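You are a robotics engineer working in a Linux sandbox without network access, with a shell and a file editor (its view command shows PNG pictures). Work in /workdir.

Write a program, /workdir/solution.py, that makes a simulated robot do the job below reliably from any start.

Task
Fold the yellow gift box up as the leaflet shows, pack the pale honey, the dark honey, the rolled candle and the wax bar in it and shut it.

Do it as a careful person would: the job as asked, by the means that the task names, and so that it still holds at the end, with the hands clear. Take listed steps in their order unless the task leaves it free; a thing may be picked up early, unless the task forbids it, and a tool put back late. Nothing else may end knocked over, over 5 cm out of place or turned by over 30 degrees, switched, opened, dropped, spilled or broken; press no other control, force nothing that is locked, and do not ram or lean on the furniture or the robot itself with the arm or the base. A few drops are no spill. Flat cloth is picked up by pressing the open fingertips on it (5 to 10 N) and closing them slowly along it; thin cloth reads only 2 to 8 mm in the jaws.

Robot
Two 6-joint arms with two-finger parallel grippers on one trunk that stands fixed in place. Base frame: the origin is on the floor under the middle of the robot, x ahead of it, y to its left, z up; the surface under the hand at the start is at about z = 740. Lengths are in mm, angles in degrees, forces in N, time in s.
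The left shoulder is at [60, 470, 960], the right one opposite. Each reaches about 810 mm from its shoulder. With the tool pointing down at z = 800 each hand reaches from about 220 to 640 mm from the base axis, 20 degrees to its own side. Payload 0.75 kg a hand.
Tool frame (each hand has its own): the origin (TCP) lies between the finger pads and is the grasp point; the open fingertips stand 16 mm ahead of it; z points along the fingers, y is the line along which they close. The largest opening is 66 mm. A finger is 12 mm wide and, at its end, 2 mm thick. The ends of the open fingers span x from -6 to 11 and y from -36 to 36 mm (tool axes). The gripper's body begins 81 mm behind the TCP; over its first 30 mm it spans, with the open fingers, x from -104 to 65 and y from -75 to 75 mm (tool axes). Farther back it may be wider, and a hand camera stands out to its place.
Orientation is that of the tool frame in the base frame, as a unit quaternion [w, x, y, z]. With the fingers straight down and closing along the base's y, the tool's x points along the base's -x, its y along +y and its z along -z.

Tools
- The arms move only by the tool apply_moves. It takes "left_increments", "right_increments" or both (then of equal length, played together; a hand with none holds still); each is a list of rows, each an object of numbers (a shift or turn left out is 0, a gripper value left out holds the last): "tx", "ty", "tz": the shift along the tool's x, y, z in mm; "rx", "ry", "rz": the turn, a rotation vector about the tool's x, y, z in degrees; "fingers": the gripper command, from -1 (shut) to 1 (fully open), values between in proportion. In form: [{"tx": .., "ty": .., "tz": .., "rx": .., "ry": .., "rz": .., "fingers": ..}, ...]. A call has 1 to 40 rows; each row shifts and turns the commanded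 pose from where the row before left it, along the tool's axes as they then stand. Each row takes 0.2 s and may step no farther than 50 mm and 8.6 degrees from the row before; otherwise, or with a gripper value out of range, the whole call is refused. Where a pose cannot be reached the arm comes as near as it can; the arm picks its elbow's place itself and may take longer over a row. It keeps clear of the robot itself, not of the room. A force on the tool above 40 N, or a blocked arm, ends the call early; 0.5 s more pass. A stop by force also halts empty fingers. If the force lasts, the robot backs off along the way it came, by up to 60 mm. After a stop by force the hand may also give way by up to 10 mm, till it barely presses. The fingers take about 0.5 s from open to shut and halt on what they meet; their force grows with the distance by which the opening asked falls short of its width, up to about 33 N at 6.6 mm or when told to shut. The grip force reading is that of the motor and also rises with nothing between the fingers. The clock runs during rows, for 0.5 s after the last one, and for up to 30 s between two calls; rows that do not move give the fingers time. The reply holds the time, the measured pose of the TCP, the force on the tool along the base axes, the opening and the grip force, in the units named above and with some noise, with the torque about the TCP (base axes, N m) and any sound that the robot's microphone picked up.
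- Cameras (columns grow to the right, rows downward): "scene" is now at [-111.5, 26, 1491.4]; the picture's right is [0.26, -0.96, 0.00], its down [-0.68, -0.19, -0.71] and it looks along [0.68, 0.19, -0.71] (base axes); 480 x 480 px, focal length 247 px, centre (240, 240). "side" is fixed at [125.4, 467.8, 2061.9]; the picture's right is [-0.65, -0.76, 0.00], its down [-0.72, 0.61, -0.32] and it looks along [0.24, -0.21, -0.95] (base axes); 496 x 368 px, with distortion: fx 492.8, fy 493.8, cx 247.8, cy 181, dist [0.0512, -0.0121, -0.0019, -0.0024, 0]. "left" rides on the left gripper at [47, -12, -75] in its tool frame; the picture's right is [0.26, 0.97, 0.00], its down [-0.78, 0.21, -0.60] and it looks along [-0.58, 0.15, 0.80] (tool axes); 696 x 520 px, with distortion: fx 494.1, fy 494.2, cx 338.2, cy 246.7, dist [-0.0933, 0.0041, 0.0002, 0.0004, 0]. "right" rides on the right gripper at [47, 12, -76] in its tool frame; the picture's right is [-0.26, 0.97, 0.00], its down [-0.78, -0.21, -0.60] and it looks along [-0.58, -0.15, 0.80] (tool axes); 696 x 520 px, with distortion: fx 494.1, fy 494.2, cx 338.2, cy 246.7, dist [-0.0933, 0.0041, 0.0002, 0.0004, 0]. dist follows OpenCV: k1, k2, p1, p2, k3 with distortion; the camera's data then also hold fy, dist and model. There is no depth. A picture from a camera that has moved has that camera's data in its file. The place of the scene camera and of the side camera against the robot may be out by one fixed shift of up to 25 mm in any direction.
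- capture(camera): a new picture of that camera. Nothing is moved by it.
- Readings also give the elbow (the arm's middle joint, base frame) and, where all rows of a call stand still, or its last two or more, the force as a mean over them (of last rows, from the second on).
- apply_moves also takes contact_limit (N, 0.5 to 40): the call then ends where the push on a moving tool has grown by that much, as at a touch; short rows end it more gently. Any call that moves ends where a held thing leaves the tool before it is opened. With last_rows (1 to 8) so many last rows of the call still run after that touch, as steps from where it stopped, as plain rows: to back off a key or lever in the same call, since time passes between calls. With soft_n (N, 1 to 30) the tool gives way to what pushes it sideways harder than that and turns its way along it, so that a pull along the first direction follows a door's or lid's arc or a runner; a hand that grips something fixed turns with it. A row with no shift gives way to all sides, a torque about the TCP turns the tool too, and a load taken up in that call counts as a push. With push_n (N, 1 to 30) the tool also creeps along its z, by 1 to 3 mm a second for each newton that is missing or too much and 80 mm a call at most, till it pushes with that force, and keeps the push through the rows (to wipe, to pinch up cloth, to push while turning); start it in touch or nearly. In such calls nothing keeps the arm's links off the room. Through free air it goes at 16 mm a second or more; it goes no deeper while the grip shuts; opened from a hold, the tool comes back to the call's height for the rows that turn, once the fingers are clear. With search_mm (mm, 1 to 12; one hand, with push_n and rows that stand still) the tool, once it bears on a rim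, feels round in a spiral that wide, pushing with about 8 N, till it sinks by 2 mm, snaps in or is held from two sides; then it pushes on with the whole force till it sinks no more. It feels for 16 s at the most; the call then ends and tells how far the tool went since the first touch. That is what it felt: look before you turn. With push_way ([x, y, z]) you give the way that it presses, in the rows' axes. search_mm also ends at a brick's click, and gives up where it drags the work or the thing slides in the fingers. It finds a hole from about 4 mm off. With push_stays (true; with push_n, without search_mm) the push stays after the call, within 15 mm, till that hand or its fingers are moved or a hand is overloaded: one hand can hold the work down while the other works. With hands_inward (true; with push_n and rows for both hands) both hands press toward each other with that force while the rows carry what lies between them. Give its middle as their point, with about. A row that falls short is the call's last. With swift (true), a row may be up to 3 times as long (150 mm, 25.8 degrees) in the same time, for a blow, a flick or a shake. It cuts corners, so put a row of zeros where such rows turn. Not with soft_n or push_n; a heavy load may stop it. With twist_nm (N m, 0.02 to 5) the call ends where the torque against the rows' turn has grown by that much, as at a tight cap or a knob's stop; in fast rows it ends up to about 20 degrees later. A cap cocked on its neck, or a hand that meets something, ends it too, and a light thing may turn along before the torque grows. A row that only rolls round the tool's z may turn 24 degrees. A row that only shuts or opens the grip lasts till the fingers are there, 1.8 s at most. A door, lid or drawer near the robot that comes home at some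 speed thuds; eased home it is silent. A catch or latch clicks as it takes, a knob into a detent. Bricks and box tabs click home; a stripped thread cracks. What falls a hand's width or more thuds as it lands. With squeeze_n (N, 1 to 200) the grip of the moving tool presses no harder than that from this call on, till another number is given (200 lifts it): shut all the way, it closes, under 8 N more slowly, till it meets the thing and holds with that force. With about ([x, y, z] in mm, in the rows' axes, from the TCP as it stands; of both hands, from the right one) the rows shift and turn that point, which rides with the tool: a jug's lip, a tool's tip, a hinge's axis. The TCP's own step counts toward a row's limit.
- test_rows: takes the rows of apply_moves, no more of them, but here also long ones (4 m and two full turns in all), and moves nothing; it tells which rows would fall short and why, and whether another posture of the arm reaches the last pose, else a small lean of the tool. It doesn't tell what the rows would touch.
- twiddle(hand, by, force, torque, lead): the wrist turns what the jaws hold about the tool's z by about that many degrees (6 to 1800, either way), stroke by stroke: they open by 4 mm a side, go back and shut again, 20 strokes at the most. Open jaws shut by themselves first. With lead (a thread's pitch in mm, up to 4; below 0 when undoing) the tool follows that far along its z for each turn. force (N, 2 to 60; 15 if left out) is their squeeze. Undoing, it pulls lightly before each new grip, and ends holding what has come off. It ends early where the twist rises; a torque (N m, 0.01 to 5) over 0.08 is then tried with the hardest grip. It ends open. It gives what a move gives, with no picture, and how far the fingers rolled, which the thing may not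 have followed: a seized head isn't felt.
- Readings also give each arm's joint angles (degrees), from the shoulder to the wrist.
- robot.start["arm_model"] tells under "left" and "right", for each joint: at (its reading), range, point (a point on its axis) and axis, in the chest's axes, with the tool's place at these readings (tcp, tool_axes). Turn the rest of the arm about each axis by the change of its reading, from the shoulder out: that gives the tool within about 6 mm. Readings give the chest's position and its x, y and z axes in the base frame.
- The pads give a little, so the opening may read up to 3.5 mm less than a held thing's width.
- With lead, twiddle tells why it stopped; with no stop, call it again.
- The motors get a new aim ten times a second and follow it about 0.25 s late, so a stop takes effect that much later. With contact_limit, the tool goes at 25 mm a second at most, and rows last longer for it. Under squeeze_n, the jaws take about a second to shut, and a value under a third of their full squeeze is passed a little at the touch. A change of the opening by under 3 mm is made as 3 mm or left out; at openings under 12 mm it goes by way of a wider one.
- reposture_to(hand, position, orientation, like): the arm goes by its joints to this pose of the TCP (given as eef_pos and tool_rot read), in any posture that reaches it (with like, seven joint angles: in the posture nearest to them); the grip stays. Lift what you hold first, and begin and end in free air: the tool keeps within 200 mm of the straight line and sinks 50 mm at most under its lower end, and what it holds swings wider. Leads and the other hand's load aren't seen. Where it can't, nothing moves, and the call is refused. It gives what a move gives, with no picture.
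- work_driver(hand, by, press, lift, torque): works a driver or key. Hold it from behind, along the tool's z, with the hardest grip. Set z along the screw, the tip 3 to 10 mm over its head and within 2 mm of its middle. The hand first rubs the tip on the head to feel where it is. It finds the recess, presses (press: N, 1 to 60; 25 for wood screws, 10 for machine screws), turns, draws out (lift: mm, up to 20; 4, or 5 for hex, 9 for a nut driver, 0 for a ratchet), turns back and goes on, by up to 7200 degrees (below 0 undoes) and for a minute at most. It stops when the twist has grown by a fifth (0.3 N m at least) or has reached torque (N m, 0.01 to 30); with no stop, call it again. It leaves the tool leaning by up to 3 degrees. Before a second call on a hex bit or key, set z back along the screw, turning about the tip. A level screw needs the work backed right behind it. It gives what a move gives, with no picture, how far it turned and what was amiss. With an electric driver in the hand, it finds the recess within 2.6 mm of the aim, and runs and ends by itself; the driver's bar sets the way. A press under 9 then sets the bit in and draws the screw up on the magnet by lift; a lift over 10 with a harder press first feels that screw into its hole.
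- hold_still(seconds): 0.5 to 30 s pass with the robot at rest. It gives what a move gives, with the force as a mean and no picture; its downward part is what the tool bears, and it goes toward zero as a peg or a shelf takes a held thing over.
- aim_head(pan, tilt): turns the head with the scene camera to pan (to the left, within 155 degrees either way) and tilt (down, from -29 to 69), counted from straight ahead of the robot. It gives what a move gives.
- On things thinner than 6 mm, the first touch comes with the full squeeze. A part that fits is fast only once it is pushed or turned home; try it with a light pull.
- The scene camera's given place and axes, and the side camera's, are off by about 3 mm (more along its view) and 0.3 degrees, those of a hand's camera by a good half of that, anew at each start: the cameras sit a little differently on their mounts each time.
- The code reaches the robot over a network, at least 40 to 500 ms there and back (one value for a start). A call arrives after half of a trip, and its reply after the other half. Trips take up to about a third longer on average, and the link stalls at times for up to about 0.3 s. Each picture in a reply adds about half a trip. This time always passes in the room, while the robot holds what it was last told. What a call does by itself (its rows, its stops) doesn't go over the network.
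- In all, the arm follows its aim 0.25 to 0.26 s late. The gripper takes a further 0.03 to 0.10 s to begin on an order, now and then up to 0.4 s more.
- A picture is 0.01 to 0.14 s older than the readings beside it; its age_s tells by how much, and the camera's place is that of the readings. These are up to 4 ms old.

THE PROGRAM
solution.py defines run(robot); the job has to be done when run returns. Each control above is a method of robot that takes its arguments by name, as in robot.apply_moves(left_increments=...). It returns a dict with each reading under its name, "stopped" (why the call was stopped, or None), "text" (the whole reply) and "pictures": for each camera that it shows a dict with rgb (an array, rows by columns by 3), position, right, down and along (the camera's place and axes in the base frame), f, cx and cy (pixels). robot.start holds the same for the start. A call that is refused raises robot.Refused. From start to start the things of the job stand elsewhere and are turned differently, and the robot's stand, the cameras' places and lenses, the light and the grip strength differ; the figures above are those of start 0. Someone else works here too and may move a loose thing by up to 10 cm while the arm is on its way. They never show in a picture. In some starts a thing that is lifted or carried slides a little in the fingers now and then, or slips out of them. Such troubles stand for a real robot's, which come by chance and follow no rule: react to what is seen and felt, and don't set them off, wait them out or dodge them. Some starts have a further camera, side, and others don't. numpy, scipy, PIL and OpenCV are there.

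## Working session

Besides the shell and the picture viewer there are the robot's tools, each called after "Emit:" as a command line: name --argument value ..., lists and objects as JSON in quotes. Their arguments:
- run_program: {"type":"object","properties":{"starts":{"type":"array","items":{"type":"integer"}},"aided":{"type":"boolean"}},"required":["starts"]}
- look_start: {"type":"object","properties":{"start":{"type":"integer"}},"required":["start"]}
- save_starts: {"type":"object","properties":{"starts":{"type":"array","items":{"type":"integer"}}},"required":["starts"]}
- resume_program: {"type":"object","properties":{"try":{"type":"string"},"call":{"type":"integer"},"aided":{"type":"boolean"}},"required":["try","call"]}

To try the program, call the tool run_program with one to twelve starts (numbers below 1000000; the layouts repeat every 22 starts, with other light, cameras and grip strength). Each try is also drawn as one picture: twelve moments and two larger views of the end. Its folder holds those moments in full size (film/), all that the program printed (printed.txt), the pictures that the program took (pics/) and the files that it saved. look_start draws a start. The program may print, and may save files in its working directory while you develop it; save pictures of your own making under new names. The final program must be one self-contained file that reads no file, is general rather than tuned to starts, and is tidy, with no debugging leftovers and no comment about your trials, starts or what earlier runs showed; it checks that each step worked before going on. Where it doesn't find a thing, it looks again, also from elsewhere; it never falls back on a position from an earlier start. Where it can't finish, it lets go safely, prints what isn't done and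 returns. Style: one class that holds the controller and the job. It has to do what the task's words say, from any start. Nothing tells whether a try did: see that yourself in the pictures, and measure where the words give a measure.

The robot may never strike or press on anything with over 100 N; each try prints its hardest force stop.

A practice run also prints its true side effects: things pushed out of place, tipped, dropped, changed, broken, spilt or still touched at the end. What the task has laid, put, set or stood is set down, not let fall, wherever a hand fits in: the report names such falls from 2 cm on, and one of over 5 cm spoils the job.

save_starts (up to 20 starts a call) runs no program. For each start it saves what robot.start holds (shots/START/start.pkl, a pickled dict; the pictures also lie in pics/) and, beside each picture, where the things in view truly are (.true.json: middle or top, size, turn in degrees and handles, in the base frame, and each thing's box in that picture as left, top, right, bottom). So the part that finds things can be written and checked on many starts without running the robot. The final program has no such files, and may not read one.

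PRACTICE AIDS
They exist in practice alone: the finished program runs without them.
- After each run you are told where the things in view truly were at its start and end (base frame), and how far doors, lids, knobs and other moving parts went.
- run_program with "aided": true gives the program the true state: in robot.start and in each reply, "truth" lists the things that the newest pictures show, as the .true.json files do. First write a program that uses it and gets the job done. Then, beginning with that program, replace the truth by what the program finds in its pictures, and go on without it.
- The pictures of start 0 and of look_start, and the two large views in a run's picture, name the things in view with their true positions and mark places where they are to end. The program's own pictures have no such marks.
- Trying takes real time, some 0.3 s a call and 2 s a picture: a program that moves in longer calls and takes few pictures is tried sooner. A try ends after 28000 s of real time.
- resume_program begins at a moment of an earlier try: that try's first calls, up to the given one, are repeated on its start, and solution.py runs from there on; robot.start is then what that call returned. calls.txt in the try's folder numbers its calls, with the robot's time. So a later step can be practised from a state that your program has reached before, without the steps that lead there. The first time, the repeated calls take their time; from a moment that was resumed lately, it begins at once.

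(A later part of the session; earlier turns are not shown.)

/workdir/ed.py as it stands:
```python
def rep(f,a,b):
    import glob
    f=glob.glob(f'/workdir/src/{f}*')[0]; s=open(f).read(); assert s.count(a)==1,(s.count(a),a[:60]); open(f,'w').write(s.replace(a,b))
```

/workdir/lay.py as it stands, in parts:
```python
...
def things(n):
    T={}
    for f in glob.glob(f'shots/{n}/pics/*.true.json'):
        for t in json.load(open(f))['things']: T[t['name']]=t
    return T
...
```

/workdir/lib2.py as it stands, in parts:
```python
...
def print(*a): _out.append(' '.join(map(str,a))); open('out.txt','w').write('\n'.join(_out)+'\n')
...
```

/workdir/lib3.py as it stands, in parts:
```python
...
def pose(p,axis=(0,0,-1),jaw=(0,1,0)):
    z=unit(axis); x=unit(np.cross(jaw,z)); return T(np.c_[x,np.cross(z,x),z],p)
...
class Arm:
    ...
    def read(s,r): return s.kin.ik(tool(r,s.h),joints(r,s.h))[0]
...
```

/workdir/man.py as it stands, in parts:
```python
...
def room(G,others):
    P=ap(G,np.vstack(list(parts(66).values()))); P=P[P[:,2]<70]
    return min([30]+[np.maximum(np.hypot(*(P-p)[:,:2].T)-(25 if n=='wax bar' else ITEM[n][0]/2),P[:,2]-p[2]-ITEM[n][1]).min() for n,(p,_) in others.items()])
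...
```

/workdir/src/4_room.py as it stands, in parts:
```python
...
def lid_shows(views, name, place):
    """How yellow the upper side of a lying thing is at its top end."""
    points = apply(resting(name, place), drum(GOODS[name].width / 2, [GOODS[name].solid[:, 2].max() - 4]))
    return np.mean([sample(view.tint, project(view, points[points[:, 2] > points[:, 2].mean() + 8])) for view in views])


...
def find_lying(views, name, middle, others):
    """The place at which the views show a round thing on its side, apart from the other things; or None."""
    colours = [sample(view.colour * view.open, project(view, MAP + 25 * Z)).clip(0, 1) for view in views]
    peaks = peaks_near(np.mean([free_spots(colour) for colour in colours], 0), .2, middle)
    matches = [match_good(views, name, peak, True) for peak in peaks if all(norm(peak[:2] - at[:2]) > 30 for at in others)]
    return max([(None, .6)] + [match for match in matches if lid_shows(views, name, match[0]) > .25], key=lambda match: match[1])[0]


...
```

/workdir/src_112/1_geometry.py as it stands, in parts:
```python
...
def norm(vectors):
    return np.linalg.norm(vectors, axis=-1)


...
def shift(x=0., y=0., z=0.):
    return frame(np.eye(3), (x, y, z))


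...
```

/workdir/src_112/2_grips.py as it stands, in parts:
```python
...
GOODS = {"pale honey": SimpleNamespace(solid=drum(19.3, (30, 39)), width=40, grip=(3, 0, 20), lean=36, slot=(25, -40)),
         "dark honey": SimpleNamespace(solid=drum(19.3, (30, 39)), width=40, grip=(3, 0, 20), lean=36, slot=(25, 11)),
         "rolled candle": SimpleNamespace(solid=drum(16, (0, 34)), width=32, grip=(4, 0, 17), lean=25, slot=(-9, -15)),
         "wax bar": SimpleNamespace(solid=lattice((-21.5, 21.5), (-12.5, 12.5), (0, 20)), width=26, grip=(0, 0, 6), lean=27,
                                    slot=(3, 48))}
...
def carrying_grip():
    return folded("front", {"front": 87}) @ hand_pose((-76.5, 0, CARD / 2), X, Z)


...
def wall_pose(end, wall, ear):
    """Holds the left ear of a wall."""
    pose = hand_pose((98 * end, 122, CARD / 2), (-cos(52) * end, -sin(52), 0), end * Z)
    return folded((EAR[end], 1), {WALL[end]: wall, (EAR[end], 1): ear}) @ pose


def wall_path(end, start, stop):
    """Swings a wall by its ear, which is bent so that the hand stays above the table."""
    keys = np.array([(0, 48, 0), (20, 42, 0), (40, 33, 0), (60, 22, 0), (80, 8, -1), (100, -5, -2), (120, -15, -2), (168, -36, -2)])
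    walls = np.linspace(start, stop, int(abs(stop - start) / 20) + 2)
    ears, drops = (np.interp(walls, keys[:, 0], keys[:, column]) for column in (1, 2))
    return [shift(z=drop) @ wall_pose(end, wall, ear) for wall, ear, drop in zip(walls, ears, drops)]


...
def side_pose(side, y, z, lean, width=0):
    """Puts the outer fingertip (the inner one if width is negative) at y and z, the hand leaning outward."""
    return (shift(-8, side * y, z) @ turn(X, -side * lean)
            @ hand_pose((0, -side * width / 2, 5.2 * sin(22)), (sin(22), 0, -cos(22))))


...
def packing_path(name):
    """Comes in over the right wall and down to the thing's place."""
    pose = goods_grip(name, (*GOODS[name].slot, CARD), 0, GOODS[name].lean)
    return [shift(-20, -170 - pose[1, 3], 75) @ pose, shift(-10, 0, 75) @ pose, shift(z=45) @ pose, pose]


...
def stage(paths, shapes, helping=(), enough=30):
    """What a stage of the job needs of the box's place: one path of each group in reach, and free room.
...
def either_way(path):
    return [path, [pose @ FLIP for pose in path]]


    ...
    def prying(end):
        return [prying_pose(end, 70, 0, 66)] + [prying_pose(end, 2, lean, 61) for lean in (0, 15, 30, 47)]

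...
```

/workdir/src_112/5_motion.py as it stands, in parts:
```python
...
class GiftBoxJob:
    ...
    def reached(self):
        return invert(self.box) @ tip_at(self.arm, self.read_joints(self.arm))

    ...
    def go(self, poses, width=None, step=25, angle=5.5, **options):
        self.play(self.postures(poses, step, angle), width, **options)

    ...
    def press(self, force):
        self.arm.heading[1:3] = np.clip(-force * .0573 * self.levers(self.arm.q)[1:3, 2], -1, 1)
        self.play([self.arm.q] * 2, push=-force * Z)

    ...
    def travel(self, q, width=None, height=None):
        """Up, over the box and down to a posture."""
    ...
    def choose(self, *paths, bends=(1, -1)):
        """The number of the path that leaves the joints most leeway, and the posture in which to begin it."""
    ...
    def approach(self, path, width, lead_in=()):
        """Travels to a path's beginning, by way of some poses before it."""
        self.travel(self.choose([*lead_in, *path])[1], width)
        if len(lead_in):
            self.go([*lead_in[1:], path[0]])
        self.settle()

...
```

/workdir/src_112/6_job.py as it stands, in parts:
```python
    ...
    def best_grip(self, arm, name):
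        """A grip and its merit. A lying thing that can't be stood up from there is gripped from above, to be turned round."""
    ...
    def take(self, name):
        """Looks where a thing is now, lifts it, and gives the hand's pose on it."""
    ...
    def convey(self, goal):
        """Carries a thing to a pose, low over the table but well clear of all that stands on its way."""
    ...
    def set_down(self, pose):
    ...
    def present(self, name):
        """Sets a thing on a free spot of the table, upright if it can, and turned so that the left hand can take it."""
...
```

```bash
cd /workdir; python3 - <<'E'
from ed import rep
rep(5,'''    def grip(self, width, squeeze=200):''','''    def bear_down(self, least):
        """Presses harder and harder until the readings show this force."""
        for force in range(least + 2, least + 27, 6):
            self.press(force)
            if self.load > least:
                break

    def grip(self, width, squeeze=200):''')
rep(6,'''            for force in range(16, 41, 6):
                self.press(force)
                if self.load > 14:
                    break
''','''            self.bear_down(14)
''')
rep(6,'''        self.approach([side_pose(side, 87, 76, 0)], 0)
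        self.go(side_pose(side, 87, 66, 0), step=2)
        self.press(20)
        self.go([side_pose(side, 87, 72, 0), side_pose(side, 87, 100, 0)])
''','''        pose = side_pose(side, 86.5, 66, 0)
        self.approach([shift(z=10) @ pose], 0)
        self.go(pose, step=2)
        self.bear_down(19)
        self.go([shift(z=6) @ pose, shift(z=34) @ pose])
''')
E
sed -n 205,300p src/1_geometry.py; cat src/[0-9]*.py > /tmp/s.py; python3 -m pyflakes /tmp/s.py; awk 'length>128{print FILENAME": "FNR": "length}' src/[0-9]*.py; python3 - <<'E'
import ast,re
s=open('/tmp/s.py').read(); t=ast.parse(s)
names=set()
for n in ast.walk(t):
    if isinstance(n,ast.FunctionDef): names.add(n.name)
    if isinstance(n,ast.Name) and isinstance(n.ctx,ast.Store): names.add(n.id)
    if isinstance(n,ast.arg): names.add(n.arg)
print([n for n in names if len(re.findall(r'\b'+n+r'\b',s))<2], len(s.split('\n')))
E
grep -n "height=" src/[0-9]*.py
```

```text
def weight_torques(arm, q):
    tcp, points, axes = chain(arm, q)
    middles = points[1:5] + (points[2:] - points[1:5]) * np.array([[.7], [.55], [.5], [.5]])
    middles = np.vstack([middles, apply(tcp, [-12, 0, -110])])
    weights = np.outer([.8, .32, .41, .12, .7], -9.81e-3 * Z)
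    return np.array([0] + [axes[j] @ np.cross(middles[j - 1:] - points[j], weights[j - 1:]).sum(0) for j in range(1, 6)])


# ---------------------------------------------------------------- the box

CARD = 2.8


def blank_panels():
    """Each panel of the flat blank: its parent, a point on its crease, the crease's direction and its outline."""
    def mirrored(*half):
        return list(half) + [(x, -y) for x, y in half[::-1]]

    panels = {
        "base": (None, (0, 0), Z, mirrored((-56.5, 93.3), (56.5, 93.3))),
        "front": ("base", (-56.5, 0), Y, mirrored((-56.5, 90), (-119.3, 90))),
        "back": ("base", (56.5, 0), -Y, mirrored((56.5, 90), (119.5, 90))),
        "lid": ("back", (119.5, 0), -Y, mirrored((119.5, 82), (229.2, 82))),
        "tuck": ("lid", (229.2, 0), -Y,
                 mirrored((229.2, 78.2), (265, 78.2), (273.1, 76.7), (280.4, 72.2), (285.3, 65.6), (287.6, 55.2)))}
    ear = np.array([(59.8, 90), (117.3, 90), (115.8, 117.2), (102.3, 142.7), (64.3, 142.7), (60, 138.5)])
    wing = [(122.8, 82), (123.9, 91), (127.7, 100), (134.3, 109.6), (143.8, 118.9), (157.5, 129.3), (169.2, 136.4),
            (204.3, 136.4), (223.6, 82)]
    flaps = [("front ear", "front", ear * (-1, 1)), ("back ear", "back", ear), ("wing", "lid", wing),
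             ("outer", "base", [(-58.2, 93.3), (58.2, 93.3), (58.2, 156.3), (-58.2, 156.3)]),
             ("top", "outer", [(-54, 156.3), (54, 156.3), (54, 163.2), (-54, 163.2)]),
             ("inner", "top", [(-53.9, 163.2), (53.9, 163.2), (51, 224.4), (-51, 224.4)])]
    for side in (1, -1):
        for name, parent, outline in flaps:
            outline = np.array(outline) * (1, side)
            panels[name, side] = (parent if parent in panels else (parent, side), outline[0], side * X, outline)
    for name, (parent, pivot, axis, outline) in panels.items():
        outline = np.array(outline, float)
        outline = outline[::int(np.sign(cv2.contourArea(outline.astype(np.float32), True)))]
        outward = unit((np.roll(outline, -1, 0) - outline) @ [[0, -1], [1, 0]])
        panels[name] = SimpleNamespace(parent=parent, pivot=np.r_[pivot, CARD / 2], axis=axis, outward=outward,
                                       corners=np.c_[outline, np.full(len(outline), CARD / 2)],
                                       reach=(outline * outward).sum(1))
        panels[name].moved_by = [name] + (panels[parent].moved_by if parent else [])
    return panels


PANELS = blank_panels()
CREASES = list(PANELS)[1:]
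STATE = ["x", "y", "yaw"] + CREASES
MOVED_BY = np.array([[key not in PANELS or key in panel.moved_by for key in STATE] for panel in PANELS.values()])


def edge_samples():
    """Rows of panel number, x, y, outward x, outward y, and whether the card is cut (1) or slotted (2) there."""
    rows = []
    for number, (name, panel) in enumerate(PANELS.items()):
        for start, stop, outward in zip(panel.corners[:, :2], np.roll(panel.corners[:, :2], -1, 0), panel.outward):
            count = max(1, int(norm(stop - start) / 5))
            for point in start + np.outer((np.arange(count) + .5) / count, stop - start):
                creased = any((other.outward @ (point + .3 * outward) < other.reach).all() for other in PANELS.values())
                notch = name == "front" and abs(point[1]) < 13 and not creased
                tab = abs(point[1]) > 224 and 17 < abs(point[0]) < 43
                if not notch and not tab:
                    rows.append([number, *point, *outward, not creased])
    for end, side, x, wall in lattice((1, -1), (1, -1), (21, 25, 30, 35, 39), (1, -1)):
        rows.append([0, end * x, side * (87 - 2.3 * wall), 0, side * wall, 2])
    return np.array(rows, float)


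EDGES = edge_samples()
EDGE_PANEL = EDGES[:, 0].astype(int)


def folded(name, angles):
    """Takes points of the flat blank to where they are in the box frame when the creases stand at these angles."""
    panel = PANELS[name]
    return SAME if name == "base" else folded(panel.parent, angles) @ turn(panel.axis, angles.get(name, 0), panel.pivot)


def panel_poses(state):
    poses = {"base": on_table([state["x"], state["y"], state["yaw"]])}
    for name in CREASES:
        panel = PANELS[name]
        poses[name] = poses[panel.parent] @ turn(panel.axis, state[name], panel.pivot)
    return np.array(list(poses.values()))


def box_corners(angles):
    return np.vstack([apply(folded(name, angles), panel.corners) for name, panel in PANELS.items()])


src/2_grips.py: 46: 132
src/2_grips.py: 180: 129
src/4_room.py: 119: 132
['__init__'] 1808
src/5_motion.py:210:    def travel(self, q, width=None, height=None):
python3.13: No module named pyflakes
```

```bash
cd /workdir; python3 - <<'E'
from ed import rep
rep(5,'def travel(self, q, width=None, height=None):','def travel(self, q, width=None):')
rep(5,'height = height or (self.headroom if norm(line - self.place[:2]).min() < 260 else 90)','height = self.headroom if norm(line - self.place[:2]).min() < 260 else 90')
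rep(2,'''(80, 8, -1), (100, -5, -2), (120, -15, -2), (168, -36, -2)])''','''(80, 8, -1),
                     (100, -5, -2), (120, -15, -2), (168, -36, -2)])''')
rep(2,'''        "front wall": stage([wall_path(1, 90, 168), prying(-1), [shift(0, 22, 0) @ wall_pose(-1, 0, 48)] + wall_path(-1, 0, 168),
                             carrying], [box''','''        "front wall": stage([wall_path(1, 90, 168), prying(-1), raising(-1, 168), carrying],
                            [box''')
rep(2,'''stage([prying(1), [shift(0, 22, 0) @ wall_pose(1, 0, 48)] + wall_path(1, 0, 120)],
                           [box''','''stage([prying(1), raising(1, 120)], [box''')
rep(2,'''    carrying = either_way([carrying_grip()])
''','''    def raising(end, stop):
        return [shift(y=22) @ wall_pose(end, 0, 48)] + wall_path(end, 0, stop)

    carrying = either_way([carrying_grip()])
''')
rep(4,'''    return max([(None, .6)] + [match for match in matches if lid_shows(views, name, match[0]) > .25], key=lambda match: match[1])[0]
''','''    matches = [(place, score) for place, score in matches if score > .6 and lid_shows(views, name, place) > .25]
    return {name: max(matches, key=lambda match: match[1])[0]} if matches else {}
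''')
rep(4,'''    """The place at which the views show a round thing on its side, apart from the other things; or None."""''','''    """The place, under its name, at which the views show a round thing on its side, apart from the other things."""''')
rep(5,'''            for name in set(wanted) - set(found) - {"wax bar"} if len(wanted) == 1 else ():
                place = find_lying(views, name, near, found.values())
                found.update({} if place is None else {name: place})
''','''            if len(wanted) == 1 and wanted[0] not in [*found, "wax bar"]:
                found.update(find_lying(views, wanted[0], near, found.values()))
''')
rep(6,'''            self.bear_down(14)
''','''            self.bear_down(14)
            if self.reached()[2, 3] < pose[2, 3] - 8:
                raise RuntimeError("the right hand has missed the box's corner")
''')
rep(6,'''        for _ in range(3):
            if self.room.goods[name][4] or self.best_grip(self.left, name)[0] < 8:
                self.present(name)
        self.take(name)
        path = packing_path(name)
        self.choose(path, bends=[1])
        self.convey(path[0])
        self.go(path[1:-1])
        self.set_down(path[-1])
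        del self.room.goods[name]
''','''        path = packing_path(name)
        self.choose(path, bends=[1])
        for _ in range(3):
            if self.room.goods[name][4] or self.best_grip(self.left, name)[0] < 8:
                self.present(name)
        self.take(name, upright=True)
        self.convey(path[0])
        self.go(path[1:-1])
        self.set_down(path[-1])
        del self.room.goods[name]
''')
rep(6,'def take(self, name):','def take(self, name, upright=False):')
rep(6,'''"""Looks where a thing is now, lifts it, and gives the hand's pose on it."""''','''"""Looks where a thing is now, grips it, and gives the hand's pose on it."""''')
rep(6,'if merit < 2:','if merit < 2 or upright and goods[name][4]:')
rep(6,'''                    self.room.goods[arm.took[0]][:2] = (self.box @ self.reached())[:2, 3]
''','''                    self.note_slip(arm.took[0])
''')
rep(6,'''    def pack(self, name):
''','''    def note_slip(self, name):
        """A thing that left the fingers right over its place is in the box; any other is to be sought under the hand."""
        self.room.goods[name][:2] = (self.box @ self.reached())[:2, 3]
        if norm(self.reached()[:2, 3] - GOODS[name].slot) < 20:
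            print(f"The {name} has slipped out of the fingers into its place.")
            del self.room.goods[name]

    def pack(self, name):
''')
E
grep -n "STILL pale" -A12 data/111_start17/out.txt | sed 's/  */ /g' | cut -c1-60 | sed -n 14,30p; sed -n '/def take(/,/def convey/p' src/6_job.py
```

```text
--
61:STILL pale honey True 0.51
62-74 take [ -44 -259 17] e [ 1.1 -1.2 -1.2] F [-3 8 3] w 65
63-75 settle [ -44 -259 17] e [ 1.2 -2.5 0.1] F [ 2 -10 -4] 
64-76 settle [ -44 -259 17] e [-1. -0.7 1.5] F [ 2 -8 -4] w 
65-77 grip [ -44 -259 17] e [-1. 0.1 1.8] F [ 1 -3 1] w 38.4
66-78 convey [ 8 -170 98] e [-10.1 -17.6 -45.8] F [ 3 -8 -5]
67-79 convey [ 8 -170 98] e [ 1.3 -1.5 0.3] F [-1 1 -6] w 38
68-80 pack [ 28 -40 68] e [-1.2 -1.2 -0.5] F [-4 4 2] w 38.4
69-81 set_down [ 28 -40 29] e [-0.6 -0.7 0.4] F [ 0 -1 5] w 
70-82 set_down [ 28 -40 23] e [ 2.4 -2.8 6.2] F [-8 6 16] w 
71-83 grip [ 28 -40 23] e [ 2.7 -2.6 5.9] F [ 0 0 -1] w 46.4
72-84 set_down [ 28 -40 98] e [ 3.8 -1.2 -0.1] F [ 0 1 -5] w
73-85 travel [-115 81 279] e [ 0. -1.8 1.4] F [ 0 -2 -4] w 6
    def take(self, name, upright=False):
        """Looks where a thing is now, grips it, and gives the hand's pose on it."""
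        goods = self.room.goods
        for again in range(4):
            before = goods[name]
            self.look_at_goods(list(goods), [name], before)
            merit, grip = self.best_grip(self.arm, name)
            if merit < 2 or upright and goods[name][4]:
                raise RuntimeError(f"the {self.arm.name} hand can't get at the {name}")
            pose = invert(self.box) @ resting(name, goods[name]) @ grip
            self.travel(self.choose([pose @ HOVER, pose], bends=[1])[1], 66)
            if (again and norm((goods[name] - before)[:2]) < 4) or still_there(self.snapshot(), name, goods[name]):
                break
        else:
            raise RuntimeError(f"the {name} doesn't stay in its place")
        self.go([pose @ shift(z=-10), pose])
        self.settle()
        self.grip(0, squeeze=15)
        if self.width < GOODS[name].width - 7:
            raise RuntimeError(f"the fingers missed the {name}")
        self.arm.took = name, self.box @ pose
        return grip

    def convey(self, goal):
```

```bash
cd /workdir; sed -i 's/ATTEMPTS=4/ATTEMPTS=5/; s/j.carry=print/j.carry=len/; s/shift(-30,-90 if/shift(-30,-110 if/' slip.txt; ./mk < dryjob.txt; python3 dry.py "[5]"; ./mk < slip.txt
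```

```text
5 ok 414 1067 DRY 300,285,12 m30| 395,285,-16 420,325,-22 m29| 440,325,-12 m30| 430,335,-20 m27| 420,270,10 m30| Rr Rw 385,255,12 m30| 445,270,26 m30| (17, 23, [198, -35, 850], ['pack', 'take', 'travel']) 
; 
```

Emit:
run_program --starts '[22,7,18]' --aided true

```text
start 22: the program ran to its end; ended at 873 s after 388 calls; force stops 0; side effects: none; picture: runs/113_start22/film.png
truly, at the start (base frame, mm): yellow gift box middle [401.0, 294.0, 741.0], turned -104.0 degrees; pale honey middle [479.0, -148.0, 767.0], turned 146.0 degrees; yellow gift box inside top [405.0, 293.0, 743.0], turned -104.0 degrees; dark honey middle [413.0, -103.0, 767.0], turned 146.0 degrees; rolled candle middle [536.0, -65.0, 765.0], turned 146.0 degrees; wax bar middle [469.0, -20.0, 758.0], turned -124.0 degrees; yellow gift box front wall middle [316.0, 316.0, 741.0], turned to 0.0 degrees (shut 90.0, open 0.0); yellow gift box right front ear middle [288.0, 204.0, 741.0], turned to -0.0 degrees (shut 90.0, open 0.0); yellow gift box right outer wall middle [370.0, 173.0, 741.0], turned to -0.0 degrees (shut 90.0, open 0.0); yellow gift box right wall top middle [361.0, 139.0, 741.0], turned to 0.0 degrees (shut 90.0, open 0.0); yellow gift box right inner wall middle [353.0, 106.0, 741.0], turned to 0.0 degrees (shut 90.0, open 0.0); yellow gift box back wall middle [486.0, 272.0, 741.0], turned to -0.0 degrees (shut 90.0, open 0.0); yellow gift box right back ear middle [456.0, 161.0, 741.0], turned to 0.0 degrees (shut 90.0, open 0.0); yellow gift box left front ear middle [345.0, 427.0, 741.0], turned to -0.0 degrees (shut 90.0, open 0.0); honey gift fittings board middle [474.0, -84.0, 744.0], turned 146.0 degrees; yellow gift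 box left outer wall middle [432.0, 415.0, 741.0], turned to -0.0 degrees (shut 90.0, open 0.0)
truly, at the end (base frame, mm): yellow gift box middle [416.0, 278.0, 741.0], turned -87.0 degrees; pale honey middle [442.0, 238.0, 762.0], turned 66.0 degrees; yellow gift box inside top [420.0, 278.0, 743.0], turned -87.0 degrees; dark honey middle [440.0, 291.0, 762.0], turned -100.0 degrees; rolled candle middle [409.0, 261.0, 760.0], turned -148.0 degrees; wax bar middle [413.0, 325.0, 753.0], turned 2.0 degrees; yellow gift box left front ear middle [322.0, 388.0, 742.0], turned to 0.0 degrees (shut 90.0, open 0.0); yellow gift box front wall middle [328.0, 273.0, 742.0], turned to 0.0 degrees (shut 90.0, open 0.0); yellow gift box left outer wall middle [408.0, 403.0, 742.0], turned to 0.0 degrees (shut 90.0, open 0.0); yellow gift box left wall top middle [406.0, 437.0, 742.0], turned to -0.0 degrees (shut 90.0, open 0.0); yellow gift box left inner wall middle [404.0, 472.0, 742.0], turned to -0.0 degrees (shut 90.0, open 0.0); yellow gift box right front ear middle [336.0, 158.0, 742.0], turned to 0.0 degrees (shut 90.0, open 0.0); yellow gift box left back ear middle [495.0, 398.0, 742.0], turned to 0.0 degrees (shut 90.0, open 0.0); yellow gift box back wall middle [504.0, 283.0, 741.0], turned to 0.0 degrees (shut 90.0, open 0.0); yellow gift box right outer wall middle [423.0, 153.0, 742.0], turned to 0.0 degrees (shut 90.0, open 0.0); yellow gift box right wall top middle [425.0, 118.0, 742.0], turned to -0.0 degrees (shut 90.0, open 0.0)
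truly, parts that move: yellow gift box front wall turns from 90 (shut) to 0 (open) degrees: 0 at the start, 0 to 0 on the way, 0 at the end; yellow gift box right front ear turns from 90 (shut) to 0 (open) degrees: -0 at the start, -0 to -0 on the way, 0 at the end; yellow gift box right outer wall turns from 90 (shut) to 0 (open) degrees: -0 at the start, -0 to -0 on the way, 0 at the end; yellow gift box right wall top turns from 90 (shut) to 0 (open) degrees: 0 at the start, 0 to 0 on the way, -0 at the end; yellow gift box right inner wall turns from 90 (shut) to 0 (open) degrees: 0 at the start, 0 to 0 on the way, -0 at the end; yellow gift box back wall turns from 90 (shut) to 0 (open) degrees: -0 at the start, -0.1 to -0 on the way, 0 at the end; yellow gift box right back ear turns from 90 (shut) to 0 (open) degrees: 0 at the start, 0 to 0 on the way, 0 at the end; yellow gift box left front ear turns from 90 (shut) to 0 (open) degrees: -0 at the start, -0 to -0 on the way, 0 at the end

start 7: the program ran to its end; ended at 681 s after 326 calls; force stops 0; side effects: none; picture: runs/113_start7/film.png
truly, at the start (base frame, mm): yellow gift box middle [424.0, 284.0, 741.0], turned -112.0 degrees; pale honey middle [380.0, -136.0, 767.0], turned 44.0 degrees; yellow gift box inside top [428.0, 283.0, 743.0], turned -112.0 degrees; dark honey middle [437.0, -80.0, 767.0], turned 44.0 degrees; rolled candle middle [449.0, -208.0, 765.0], turned 44.0 degrees; wax bar middle [507.0, -152.0, 758.0], turned 134.0 degrees; yellow gift box right wall top middle [365.0, 136.0, 741.0], turned to 0.0 degrees (shut 90.0, open 0.0); yellow gift box right inner wall middle [352.0, 104.0, 741.0], turned to 0.0 degrees (shut 90.0, open 0.0); yellow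 gift box right outer wall middle [378.0, 168.0, 741.0], turned to -0.0 degrees (shut 90.0, open 0.0); yellow gift box right front ear middle [301.0, 209.0, 741.0], turned to -0.0 degrees (shut 90.0, open 0.0); honey gift fittings board middle [443.0, -144.0, 744.0], turned 44.0 degrees; yellow gift box right back ear middle [462.0, 145.0, 741.0], turned to 0.0 degrees (shut 90.0, open 0.0); yellow gift box front wall middle [343.0, 317.0, 741.0], turned to 0.0 degrees (shut 90.0, open 0.0); yellow gift box back wall middle [506.0, 251.0, 741.0], turned to -0.0 degrees (shut 90.0, open 0.0); yellow gift box right lid wing middle [547.0, 121.0, 741.0], turned to 0.0 degrees (shut 90.0, open 0.0); yellow gift box lid middle [586.0, 219.0, 741.0], turned to -0.0 degrees (shut 90.0, open 0.0)
truly, at the end (base frame, mm): yellow gift box middle [409.0, 278.0, 741.0], turned -86.0 degrees; pale honey middle [438.0, 239.0, 762.0], turned -33.0 degrees; yellow gift box inside top [413.0, 278.0, 743.0], turned -86.0 degrees; dark honey middle [434.0, 289.0, 762.0], turned 122.0 degrees; rolled candle middle [402.0, 261.0, 760.0], turned -25.0 degrees; wax bar middle [411.0, 325.0, 753.0], turned -176.0 degrees; yellow gift box left front ear middle [315.0, 386.0, 742.0], turned to 0.0 degrees (shut 90.0, open 0.0); yellow gift box front wall middle [322.0, 272.0, 742.0], turned to 0.0 degrees (shut 90.0, open 0.0); yellow gift box left outer wall middle [401.0, 402.0, 742.0], turned to 0.0 degrees (shut 90.0, open 0.0); yellow gift box left wall top middle [398.0, 437.0, 742.0], turned to 0.1 degrees (shut 90.0, open 0.0); yellow gift box left inner wall middle [396.0, 471.0, 742.0], turned to -0.0 degrees (shut 90.0, open 0.0); yellow gift box right front ear middle [330.0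, 157.0, 742.0], turned to 0.0 degrees (shut 90.0, open 0.0); yellow gift box left back ear middle [488.0, 398.0, 742.0], turned to 0.0 degrees (shut 90.0, open 0.0); yellow gift box back wall middle [497.0, 284.0, 741.0], turned to 0.0 degrees (shut 90.0, open 0.0); yellow gift box right outer wall middle [418.0, 153.0, 742.0], turned to 0.0 degrees (shut 90.0, open 0.0); yellow gift box right wall top middle [420.0, 118.0, 742.0], turned to -0.0 degrees (shut 90.0, open 0.0)
truly, parts that move: yellow gift box right wall top turns from 90 (shut) to 0 (open) degrees: 0 at the start, 0 to 0 on the way, -0 at the end; yellow gift box right inner wall turns from 90 (shut) to 0 (open) degrees: 0 at the start, 0 to 0 on the way, -0 at the end; yellow gift box right outer wall turns from 90 (shut) to 0 (open) degrees: -0 at the start, -0 to -0 on the way, 0 at the end; yellow gift box right front ear turns from 90 (shut) to 0 (open) degrees: -0 at the start, -0 to -0 on the way, 0 at the end; yellow gift box right back ear turns from 90 (shut) to 0 (open) degrees: 0 at the start, 0 to 0 on the way, 0 at the end; yellow gift box front wall turns from 90 (shut) to 0 (open) degrees: 0 at the start, 0 to 0 on the way, 0 at the end; yellow gift box back wall turns from 90 (shut) to 0 (open) degrees: -0 at the start, -0 to 0.1 on the way, 0 at the end; yellow gift box right lid wing turns from 90 (shut) to 0 (open) degrees: 0 at the start, 0 to 0 on the way, 0 at the end

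start 18: the program ran to its end; ended at 746 s after 337 calls; force stops 0; side effects: none; picture: runs/113_start18/film.png
truly, at the start (base frame, mm): yellow gift box middle [402.0, 237.0, 741.0], turned -69.0 degrees; pale honey middle [388.0, -67.0, 767.0], turned -39.0 degrees; yellow gift box inside top [406.0, 238.0, 743.0], turned -69.0 degrees; dark honey middle [450.0, -118.0, 767.0], turned -39.0 degrees; rolled candle middle [325.0, -145.0, 765.0], turned -39.0 degrees; wax bar middle [387.0, -195.0, 758.0], turned 51.0 degrees; yellow gift box right front ear middle [363.0, 98.0, 741.0], turned to -0.0 degrees (shut 90.0, open 0.0); yellow gift box front wall middle [321.0, 205.0, 741.0], turned to 0.0 degrees (shut 90.0, open 0.0); yellow gift box right outer wall middle [448.0, 120.0, 741.0], turned to -0.0 degrees (shut 90.0, open 0.0); yellow gift box right wall top middle [460.0, 88.0, 741.0], turned to 0.0 degrees (shut 90.0, open 0.0); yellow gift box right back ear middle [525.0, 161.0, 741.0], turned to 0.0 degrees (shut 90.0, open 0.0); yellow gift box right inner wall middle [473.0, 56.0, 741.0], turned to 0.0 degrees (shut 90.0, open 0.0); yellow gift box back wall middle [484.0, 269.0, 741.0], turned to -0.0 degrees (shut 90.0, open 0.0); yellow gift box left front ear middle [280.0, 313.0, 741.0], turned to -0.0 degrees (shut 90.0, open 0.0); yellow gift box left outer wall middle [357.0, 353.0, 741.0], turned to -0.0 degrees (shut 90.0, open 0.0); yellow gift box left back ear middle [441.0, 376.0, 741.0], turned to 0.0 degrees (shut 90.0, open 0.0)
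truly, at the end (base frame, mm): yellow gift box middle [429.0, 276.0, 741.0], turned -80.0 degrees; pale honey middle [463.0, 238.0, 762.0], turned 73.0 degrees; yellow gift box inside top [432.0, 277.0, 743.0], turned -80.0 degrees; dark honey middle [453.0, 290.0, 762.0], turned -25.0 degrees; rolled candle middle [425.0, 258.0, 760.0], turned -74.0 degrees; wax bar middle [424.0, 323.0, 753.0], turned -169.0 degrees; yellow gift box left front ear middle [323.0, 373.0, 742.0], turned to 0.0 degrees (shut 90.0, open 0.0); yellow gift box front wall middle [342.0, 260.0, 742.0], turned to 0.0 degrees (shut 90.0, open 0.0); yellow gift box left outer wall middle [406.0, 399.0, 742.0], turned to 0.0 degrees (shut 90.0, open 0.0); yellow gift box left wall top middle [400.0, 433.0, 742.0], turned to 0.0 degrees (shut 90.0, open 0.0); yellow gift box left inner wall middle [394.0, 467.0, 742.0], turned to -0.0 degrees (shut 90.0, open 0.0); yellow gift box right front ear middle [364.0, 147.0, 742.0], turned to 0.0 degrees (shut 90.0, open 0.0); yellow gift box left back ear middle [493.0, 405.0, 742.0], turned to 0.0 degrees (shut 90.0, open 0.0); yellow gift box back wall middle [515.0, 292.0, 741.0], turned to 0.0 degrees (shut 90.0, open 0.0); yellow gift box right outer wall middle [451.0, 153.0, 742.0], turned to 0.0 degrees (shut 90.0, open 0.0); yellow gift box right wall top middle [457.0, 119.0, 742.0], turned to 0.0 degrees (shut 90.0, open 0.0)
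truly, parts that move: yellow gift box right front ear turns from 90 (shut) to 0 (open) degrees: -0 at the start, -0 to -0 on the way, 0 at the end; yellow gift box front wall turns from 90 (shut) to 0 (open) degrees: 0 at the start, 0 to 0 on the way, 0 at the end; yellow gift box right outer wall turns from 90 (shut) to 0 (open) degrees: -0 at the start, -0 to -0 on the way, 0 at the end; yellow gift box right wall top turns from 90 (shut) to 0 (open) degrees: 0 at the start, 0 to 0 on the way, 0 at the end; yellow gift box right back ear turns from 90 (shut) to 0 (open) degrees: 0 at the start, 0 to 0 on the way, 0 at the end; yellow gift box right inner wall turns from 90 (shut) to 0 (open) degrees: 0 at the start, 0 to 0 on the way, 0 at the end; yellow gift box back wall turns from 90 (shut) to 0 (open) degrees: -0 at the start, -0 to -0 on the way, 0 at the end; yellow gift box left front ear turns from 90 (shut) to 0 (open) degrees: -0 at the start, -0 to -0 on the way, 0 at the end
```

```bash
cd /workdir; ./keep 113; ./sm 113 | grep -v "test drop" | cut -c1-90; ./mk < full.txt; rm -rf src_114; cp -r src src_114
```

```text
== 113_start18: # 337 END
FAIL pack ('pale honey',) the left hand can't get at the pale honey
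FAIL pack ('pale honey',) the left hand can't get at the pale honey
FAIL pack ('dark honey',) the left hand can't get at the dark honey
FAIL pack ('rolled candle',) the left hand can't get at the rolled candle
== 113_start22: # 388 END
FAIL pack ('pale honey',) the left hand can't get at the pale honey
FAIL pack ('dark honey',) a pose was out of reach
FAIL pack ('dark honey',) the left hand can't get at the dark honey
FAIL pack ('rolled candle',) the left hand can't get at the rolled candle
FAIL pack ('rolled candle',) the fingers missed the rolled candle
FAIL pack ('rolled candle',) the left hand can't get at the rolled candle
== 113_start7: # 326 END
FAIL pack ('pale honey',) the left hand can't get at the pale honey
FAIL pack ('dark honey',) the left hand can't get at the dark honey
FAIL pack ('rolled candle',) the left hand can't get at the rolled candle
```

Emit:
run_program --starts '[20,21,44,45,51,52,54,55,56,60]' --aided true

```text
start 20: the program ran to its end; ended at 1024 s after 445 calls; force stops 0; side effects: none; picture: runs/114_start20/film.png
truly, at the start (base frame, mm): yellow gift box middle [405.0, 355.0, 741.0], turned -104.0 degrees; pale honey middle [451.0, -22.0, 767.0], turned 71.0 degrees; yellow gift box inside top [409.0, 354.0, 743.0], turned -104.0 degrees; dark honey middle [478.0, 53.0, 767.0], turned 71.0 degrees; rolled candle middle [546.0, -56.0, 765.0], turned 71.0 degrees; wax bar middle [572.0, 20.0, 758.0], turned 161.0 degrees; honey gift fittings board middle [512.0, -1.0, 744.0], turned 71.0 degrees; yellow gift box right inner wall middle [357.0, 167.0, 741.0], turned to 0.0 degrees (shut 90.0, open 0.0); yellow gift box front wall middle [320.0, 376.0, 741.0], turned to 0.0 degrees (shut 90.0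, open 0.0); yellow gift box left outer wall middle [435.0, 476.0, 741.0], turned to -0.0 degrees (shut 90.0, open 0.0); yellow gift box left front ear middle [349.0, 488.0, 741.0], turned to -0.0 degrees (shut 90.0, open 0.0); yellow gift box back wall middle [490.0, 333.0, 741.0], turned to -0.0 degrees (shut 90.0, open 0.0); yellow gift box left wall top middle [444.0, 510.0, 741.0], turned to 0.0 degrees (shut 90.0, open 0.0); yellow gift box left back ear middle [517.0, 445.0, 741.0], turned to 0.0 degrees (shut 90.0, open 0.0); yellow gift box right wall top middle [366.0, 200.0, 741.0], turned to 0.0 degrees (shut 90.0, open 0.0); yellow gift box left inner wall middle [452.0, 543.0, 741.0], turned to 0.0 degrees (shut 90.0, open 0.0)
truly, at the end (base frame, mm): yellow gift box middle [382.0, 403.0, 741.0], turned -66.0 degrees; pale honey middle [420.0, 374.0, 762.0], turned 159.0 degrees; yellow gift box inside top [386.0, 404.0, 743.0], turned -66.0 degrees; dark honey middle [403.0, 426.0, 762.0], turned 165.0 degrees; rolled candle middle [379.0, 386.0, 760.0], turned 138.0 degrees; wax bar middle [572.0, 20.0, 758.0], turned 161.0 degrees; yellow gift box tuck flap middle [436.0, 426.0, 942.0], turned to -0.0 degrees (shut 90.0, open 0.0); honey gift fittings board middle [512.0, -1.0, 744.0], turned 71.0 degrees; yellow gift box left lid wing middle [393.0, 522.0, 860.0], turned to 0.4 degrees (shut 90.0, open 0.0); yellow gift box lid middle [435.0, 426.0, 859.0], turned to -0.1 degrees (shut 90.0, open 0.0); yellow gift box left wall top middle [346.0, 485.0, 805.0], turned to 87.2 degrees (shut 90.0, open 0.0); yellow gift box left inner wall middle [348.0, 482.0, 774.0], turned to 92.1 degrees (shut 90.0, open 0.0); yellow gift box left outer wall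 middle [345.0, 488.0, 773.0], turned to 89.6 degrees (shut 90.0, open 0.0); yellow gift box left back ear middle [375.0, 498.0, 772.0], turned to 89.5 degrees (shut 90.0, open 0.0); yellow gift box right lid wing middle [477.0, 329.0, 860.0], turned to 0.4 degrees (shut 90.0, open 0.0); yellow gift box left front ear middle [317.0, 473.0, 772.0], turned to 89.5 degrees (shut 90.0, open 0.0)
truly, parts that move: yellow gift box right inner wall turns from 90 (shut) to 0 (open) degrees: 0 at the start, -0.3 to 98.8 on the way, 89.8 at the end; yellow gift box front wall turns from 90 (shut) to 0 (open) degrees: 0 at the start, 0 to 147.5 on the way, 89.4 at the end; yellow gift box left outer wall turns from 90 (shut) to 0 (open) degrees: -0 at the start, -0 to 90.4 on the way, 89.6 at the end; yellow gift box left front ear turns from 90 (shut) to 0 (open) degrees: -0 at the start, -24.2 to 159.5 on the way, 89.5 at the end; yellow gift box back wall turns from 90 (shut) to 0 (open) degrees: -0 at the start, -0 to 148.1 on the way, 89.5 at the end; yellow gift box left wall top turns from 90 (shut) to 0 (open) degrees: 0 at the start, 0 to 98.9 on the way, 87.2 at the end; yellow gift box left back ear turns from 90 (shut) to 0 (open) degrees: 0 at the start, -26.8 to 165.2 on the way, 89.5 at the end; yellow gift box right wall top turns from 90 (shut) to 0 (open) degrees: 0 at the start, -0.1 to 99.8 on the way, 89.6 at the end

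start 21: the program ran to its end; ended at 1288 s after 602 calls; force stops 0; side effects: none; picture: runs/114_start21/film.png
truly, at the start (base frame, mm): yellow gift box middle [442.0, 200.0, 741.0], turned -66.0 degrees; pale honey middle [337.0, -250.0, 767.0], turned 97.0 degrees; yellow gift box inside top [445.0, 201.0, 743.0], turned -66.0 degrees; dark honey middle [328.0, -171.0, 767.0], turned 97.0 degrees; rolled candle middle [437.0, -238.0, 765.0], turned 97.0 degrees; wax bar middle [427.0, -159.0, 758.0], turned -173.0 degrees; yellow gift box front wall middle [361.0, 164.0, 741.0], turned to 0.0 degrees (shut 90.0, open 0.0); yellow gift box right front ear middle [408.0, 60.0, 741.0], turned to -0.0 degrees (shut 90.0, open 0.0); yellow gift box left front ear middle [316.0, 270.0, 741.0], turned to -0.0 degrees (shut 90.0, open 0.0); honey gift fittings board middle [382.0, -204.0, 744.0], turned 97.0 degrees; yellow gift box right outer wall middle [492.0, 85.0, 741.0], turned to -0.0 degrees (shut 90.0, open 0.0); yellow gift box left outer wall middle [391.0, 314.0, 741.0], turned to -0.0 degrees (shut 90.0, open 0.0); yellow gift box right wall top middle [506.0, 53.0, 741.0], turned to 0.0 degrees (shut 90.0, open 0.0); yellow gift box back wall middle [522.0, 235.0, 741.0], turned to -0.0 degrees (shut 90.0, open 0.0); yellow gift box left wall top middle [377.0, 346.0, 741.0], turned to 0.0 degrees (shut 90.0, open 0.0); yellow gift box right inner wall middle [520.0, 22.0, 741.0], turned to 0.0 degrees (shut 90.0, open 0.0)
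truly, at the end (base frame, mm): yellow gift box middle [464.0, 257.0, 741.0], turned -63.0 degrees; pale honey middle [504.0, 228.0, 762.0], turned 44.0 degrees; yellow gift box inside top [468.0, 258.0, 743.0], turned -63.0 degrees; dark honey middle [480.0, 272.0, 762.0], turned -169.0 degrees; rolled candle middle [455.0, 235.0, 760.0], turned 160.0 degrees; wax bar middle [443.0, 298.0, 753.0], turned 29.0 degrees; yellow gift box left wall top middle [423.0, 337.0, 804.0], turned to 92.8 degrees (shut 90.0, open 0.0); yellow gift box lid middle [465.0, 257.0, 803.0], turned to 90.7 degrees (shut 90.0, open 0.0); yellow gift box left lid wing middle [428.0, 329.0, 780.0], turned to 91.6 degrees (shut 90.0, open 0.0); yellow gift box left front ear middle [395.0, 322.0, 772.0], turned to 89.5 degrees (shut 90.0, open 0.0); yellow gift box left outer wall middle [422.0, 340.0, 773.0], turned to 89.6 degrees (shut 90.0, open 0.0); yellow gift box left inner wall middle [425.0, 334.0, 773.0], turned to 86.5 degrees (shut 90.0, open 0.0); yellow gift box front wall middle [414.0, 231.0, 773.0], turned to 89.3 degrees (shut 90.0, open 0.0); yellow gift box tuck flap middle [416.0, 232.0, 773.0], turned to 88.9 degrees (shut 90.0, open 0.0); yellow gift box left back ear middle [451.0, 351.0, 771.0], turned to 89.5 degrees (shut 90.0, open 0.0); yellow gift box right wall top middle [505.0, 176.0, 804.0], turned to 93.0 degrees (shut 90.0, open 0.0)
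truly, parts that move: yellow gift box front wall turns from 90 (shut) to 0 (open) degrees: 0 at the start, -0.1 to 147.9 on the way, 89.3 at the end; yellow gift box right front ear turns from 90 (shut) to 0 (open) degrees: -0 at the start, -12.3 to 154 on the way, 89.5 at the end; yellow gift box left front ear turns from 90 (shut) to 0 (open) degrees: -0 at the start, -26.5 to 147.1 on the way, 89.5 at the end; yellow gift box right outer wall turns from 90 (shut) to 0 (open) degrees: -0 at the start, -0 to 90.4 on the way, 89.6 at the end; yellow gift box left outer wall turns from 90 (shut) to 0 (open) degrees: -0 at the start, -0 to 90.4 on the way, 89.6 at the end; yellow gift box right wall top turns from 90 (shut) to 0 (open) degrees: 0 at the start, -0.1 to 99.2 on the way, 93 at the end; yellow gift box back wall turns from 90 (shut) to 0 (open) degrees: -0 at the start, -0 to 147.9 on the way, 91.2 at the end; yellow gift box left wall top turns from 90 (shut) to 0 (open) degrees: 0 at the start, 0 to 98 on the way, 92.8 at the end

start 44: the program ran to its end; ended at 1197 s after 577 calls; force stops 0; side effects: none; picture: runs/114_start44/film.png
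truly, at the start (base frame, mm): yellow gift box middle [401.0, 294.0, 741.0], turned -104.0 degrees; pale honey middle [479.0, -148.0, 767.0], turned 146.0 degrees; yellow gift box inside top [405.0, 293.0, 743.0], turned -104.0 degrees; dark honey middle [413.0, -103.0, 767.0], turned 146.0 degrees; rolled candle middle [536.0, -65.0, 765.0], turned 146.0 degrees; wax bar middle [469.0, -20.0, 758.0], turned -124.0 degrees; honey gift fittings board middle [474.0, -84.0, 744.0], turned 146.0 degrees; yellow gift box right outer wall middle [370.0, 173.0, 741.0], turned to -0.0 degrees (shut 90.0, open 0.0); yellow gift box right inner wall middle [353.0, 106.0, 741.0], turned to 0.0 degrees (shut 90.0, open 0.0); yellow gift box right wall top middle [361.0, 139.0, 741.0], turned to 0.0 degrees (shut 90.0, open 0.0); yellow gift box right front ear middle [288.0, 204.0, 741.0], turned to -0.0 degrees (shut 90.0, open 0.0); yellow gift box right back ear middle [456.0, 161.0, 741.0], turned to 0.0 degrees (shut 90.0, open 0.0); yellow gift box front wall middle [316.0, 316.0, 741.0], turned to 0.0 degrees (shut 90.0, open 0.0); yellow gift box back wall middle [486.0, 272.0, 741.0], turned to -0.0 degrees (shut 90.0, open 0.0); yellow gift box right lid wing middle [544.0, 149.0, 741.0], turned to 0.0 degrees (shut 90.0, open 0.0); yellow gift box lid middle [570.0, 251.0, 741.0], turned to -0.0 degrees (shut 90.0, open 0.0)
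truly, at the end (base frame, mm): yellow gift box middle [461.0, 258.0, 741.0], turned -63.0 degrees; pale honey middle [505.0, 230.0, 762.0], turned -61.0 degrees; yellow gift box inside top [464.0, 260.0, 743.0], turned -63.0 degrees; dark honey middle [478.0, 275.0, 762.0], turned -126.0 degrees; rolled candle middle [463.0, 238.0, 760.0], turned -92.0 degrees; wax bar middle [440.0, 301.0, 753.0], turned 28.0 degrees; yellow gift box left wall top middle [420.0, 339.0, 804.0], turned to 93.6 degrees (shut 90.0, open 0.0); yellow gift box lid middle [461.0, 258.0, 803.0], turned to 90.2 degrees (shut 90.0, open 0.0); yellow gift box left lid wing middle [425.0, 331.0, 780.0], turned to 91.4 degrees (shut 90.0, open 0.0); yellow gift box left front ear middle [392.0, 324.0, 772.0], turned to 89.5 degrees (shut 90.0, open 0.0); yellow gift box left outer wall middle [419.0, 342.0, 773.0], turned to 89.6 degrees (shut 90.0, open 0.0); yellow gift box left inner wall middle [422.0, 335.0, 773.0], turned to 85.8 degrees (shut 90.0, open 0.0); yellow gift box tuck flap middle [413.0, 234.0, 774.0], turned to 89.5 degrees (shut 90.0, open 0.0); yellow gift box front wall middle [410.0, 233.0, 773.0], turned to 89.3 degrees (shut 90.0, open 0.0); yellow gift box left back ear middle [448.0, 353.0, 771.0], turned to 89.5 degrees (shut 90.0, open 0.0); yellow gift box right wall top middle [502.0, 178.0, 804.0], turned to 93.0 degrees (shut 90.0, open 0.0)
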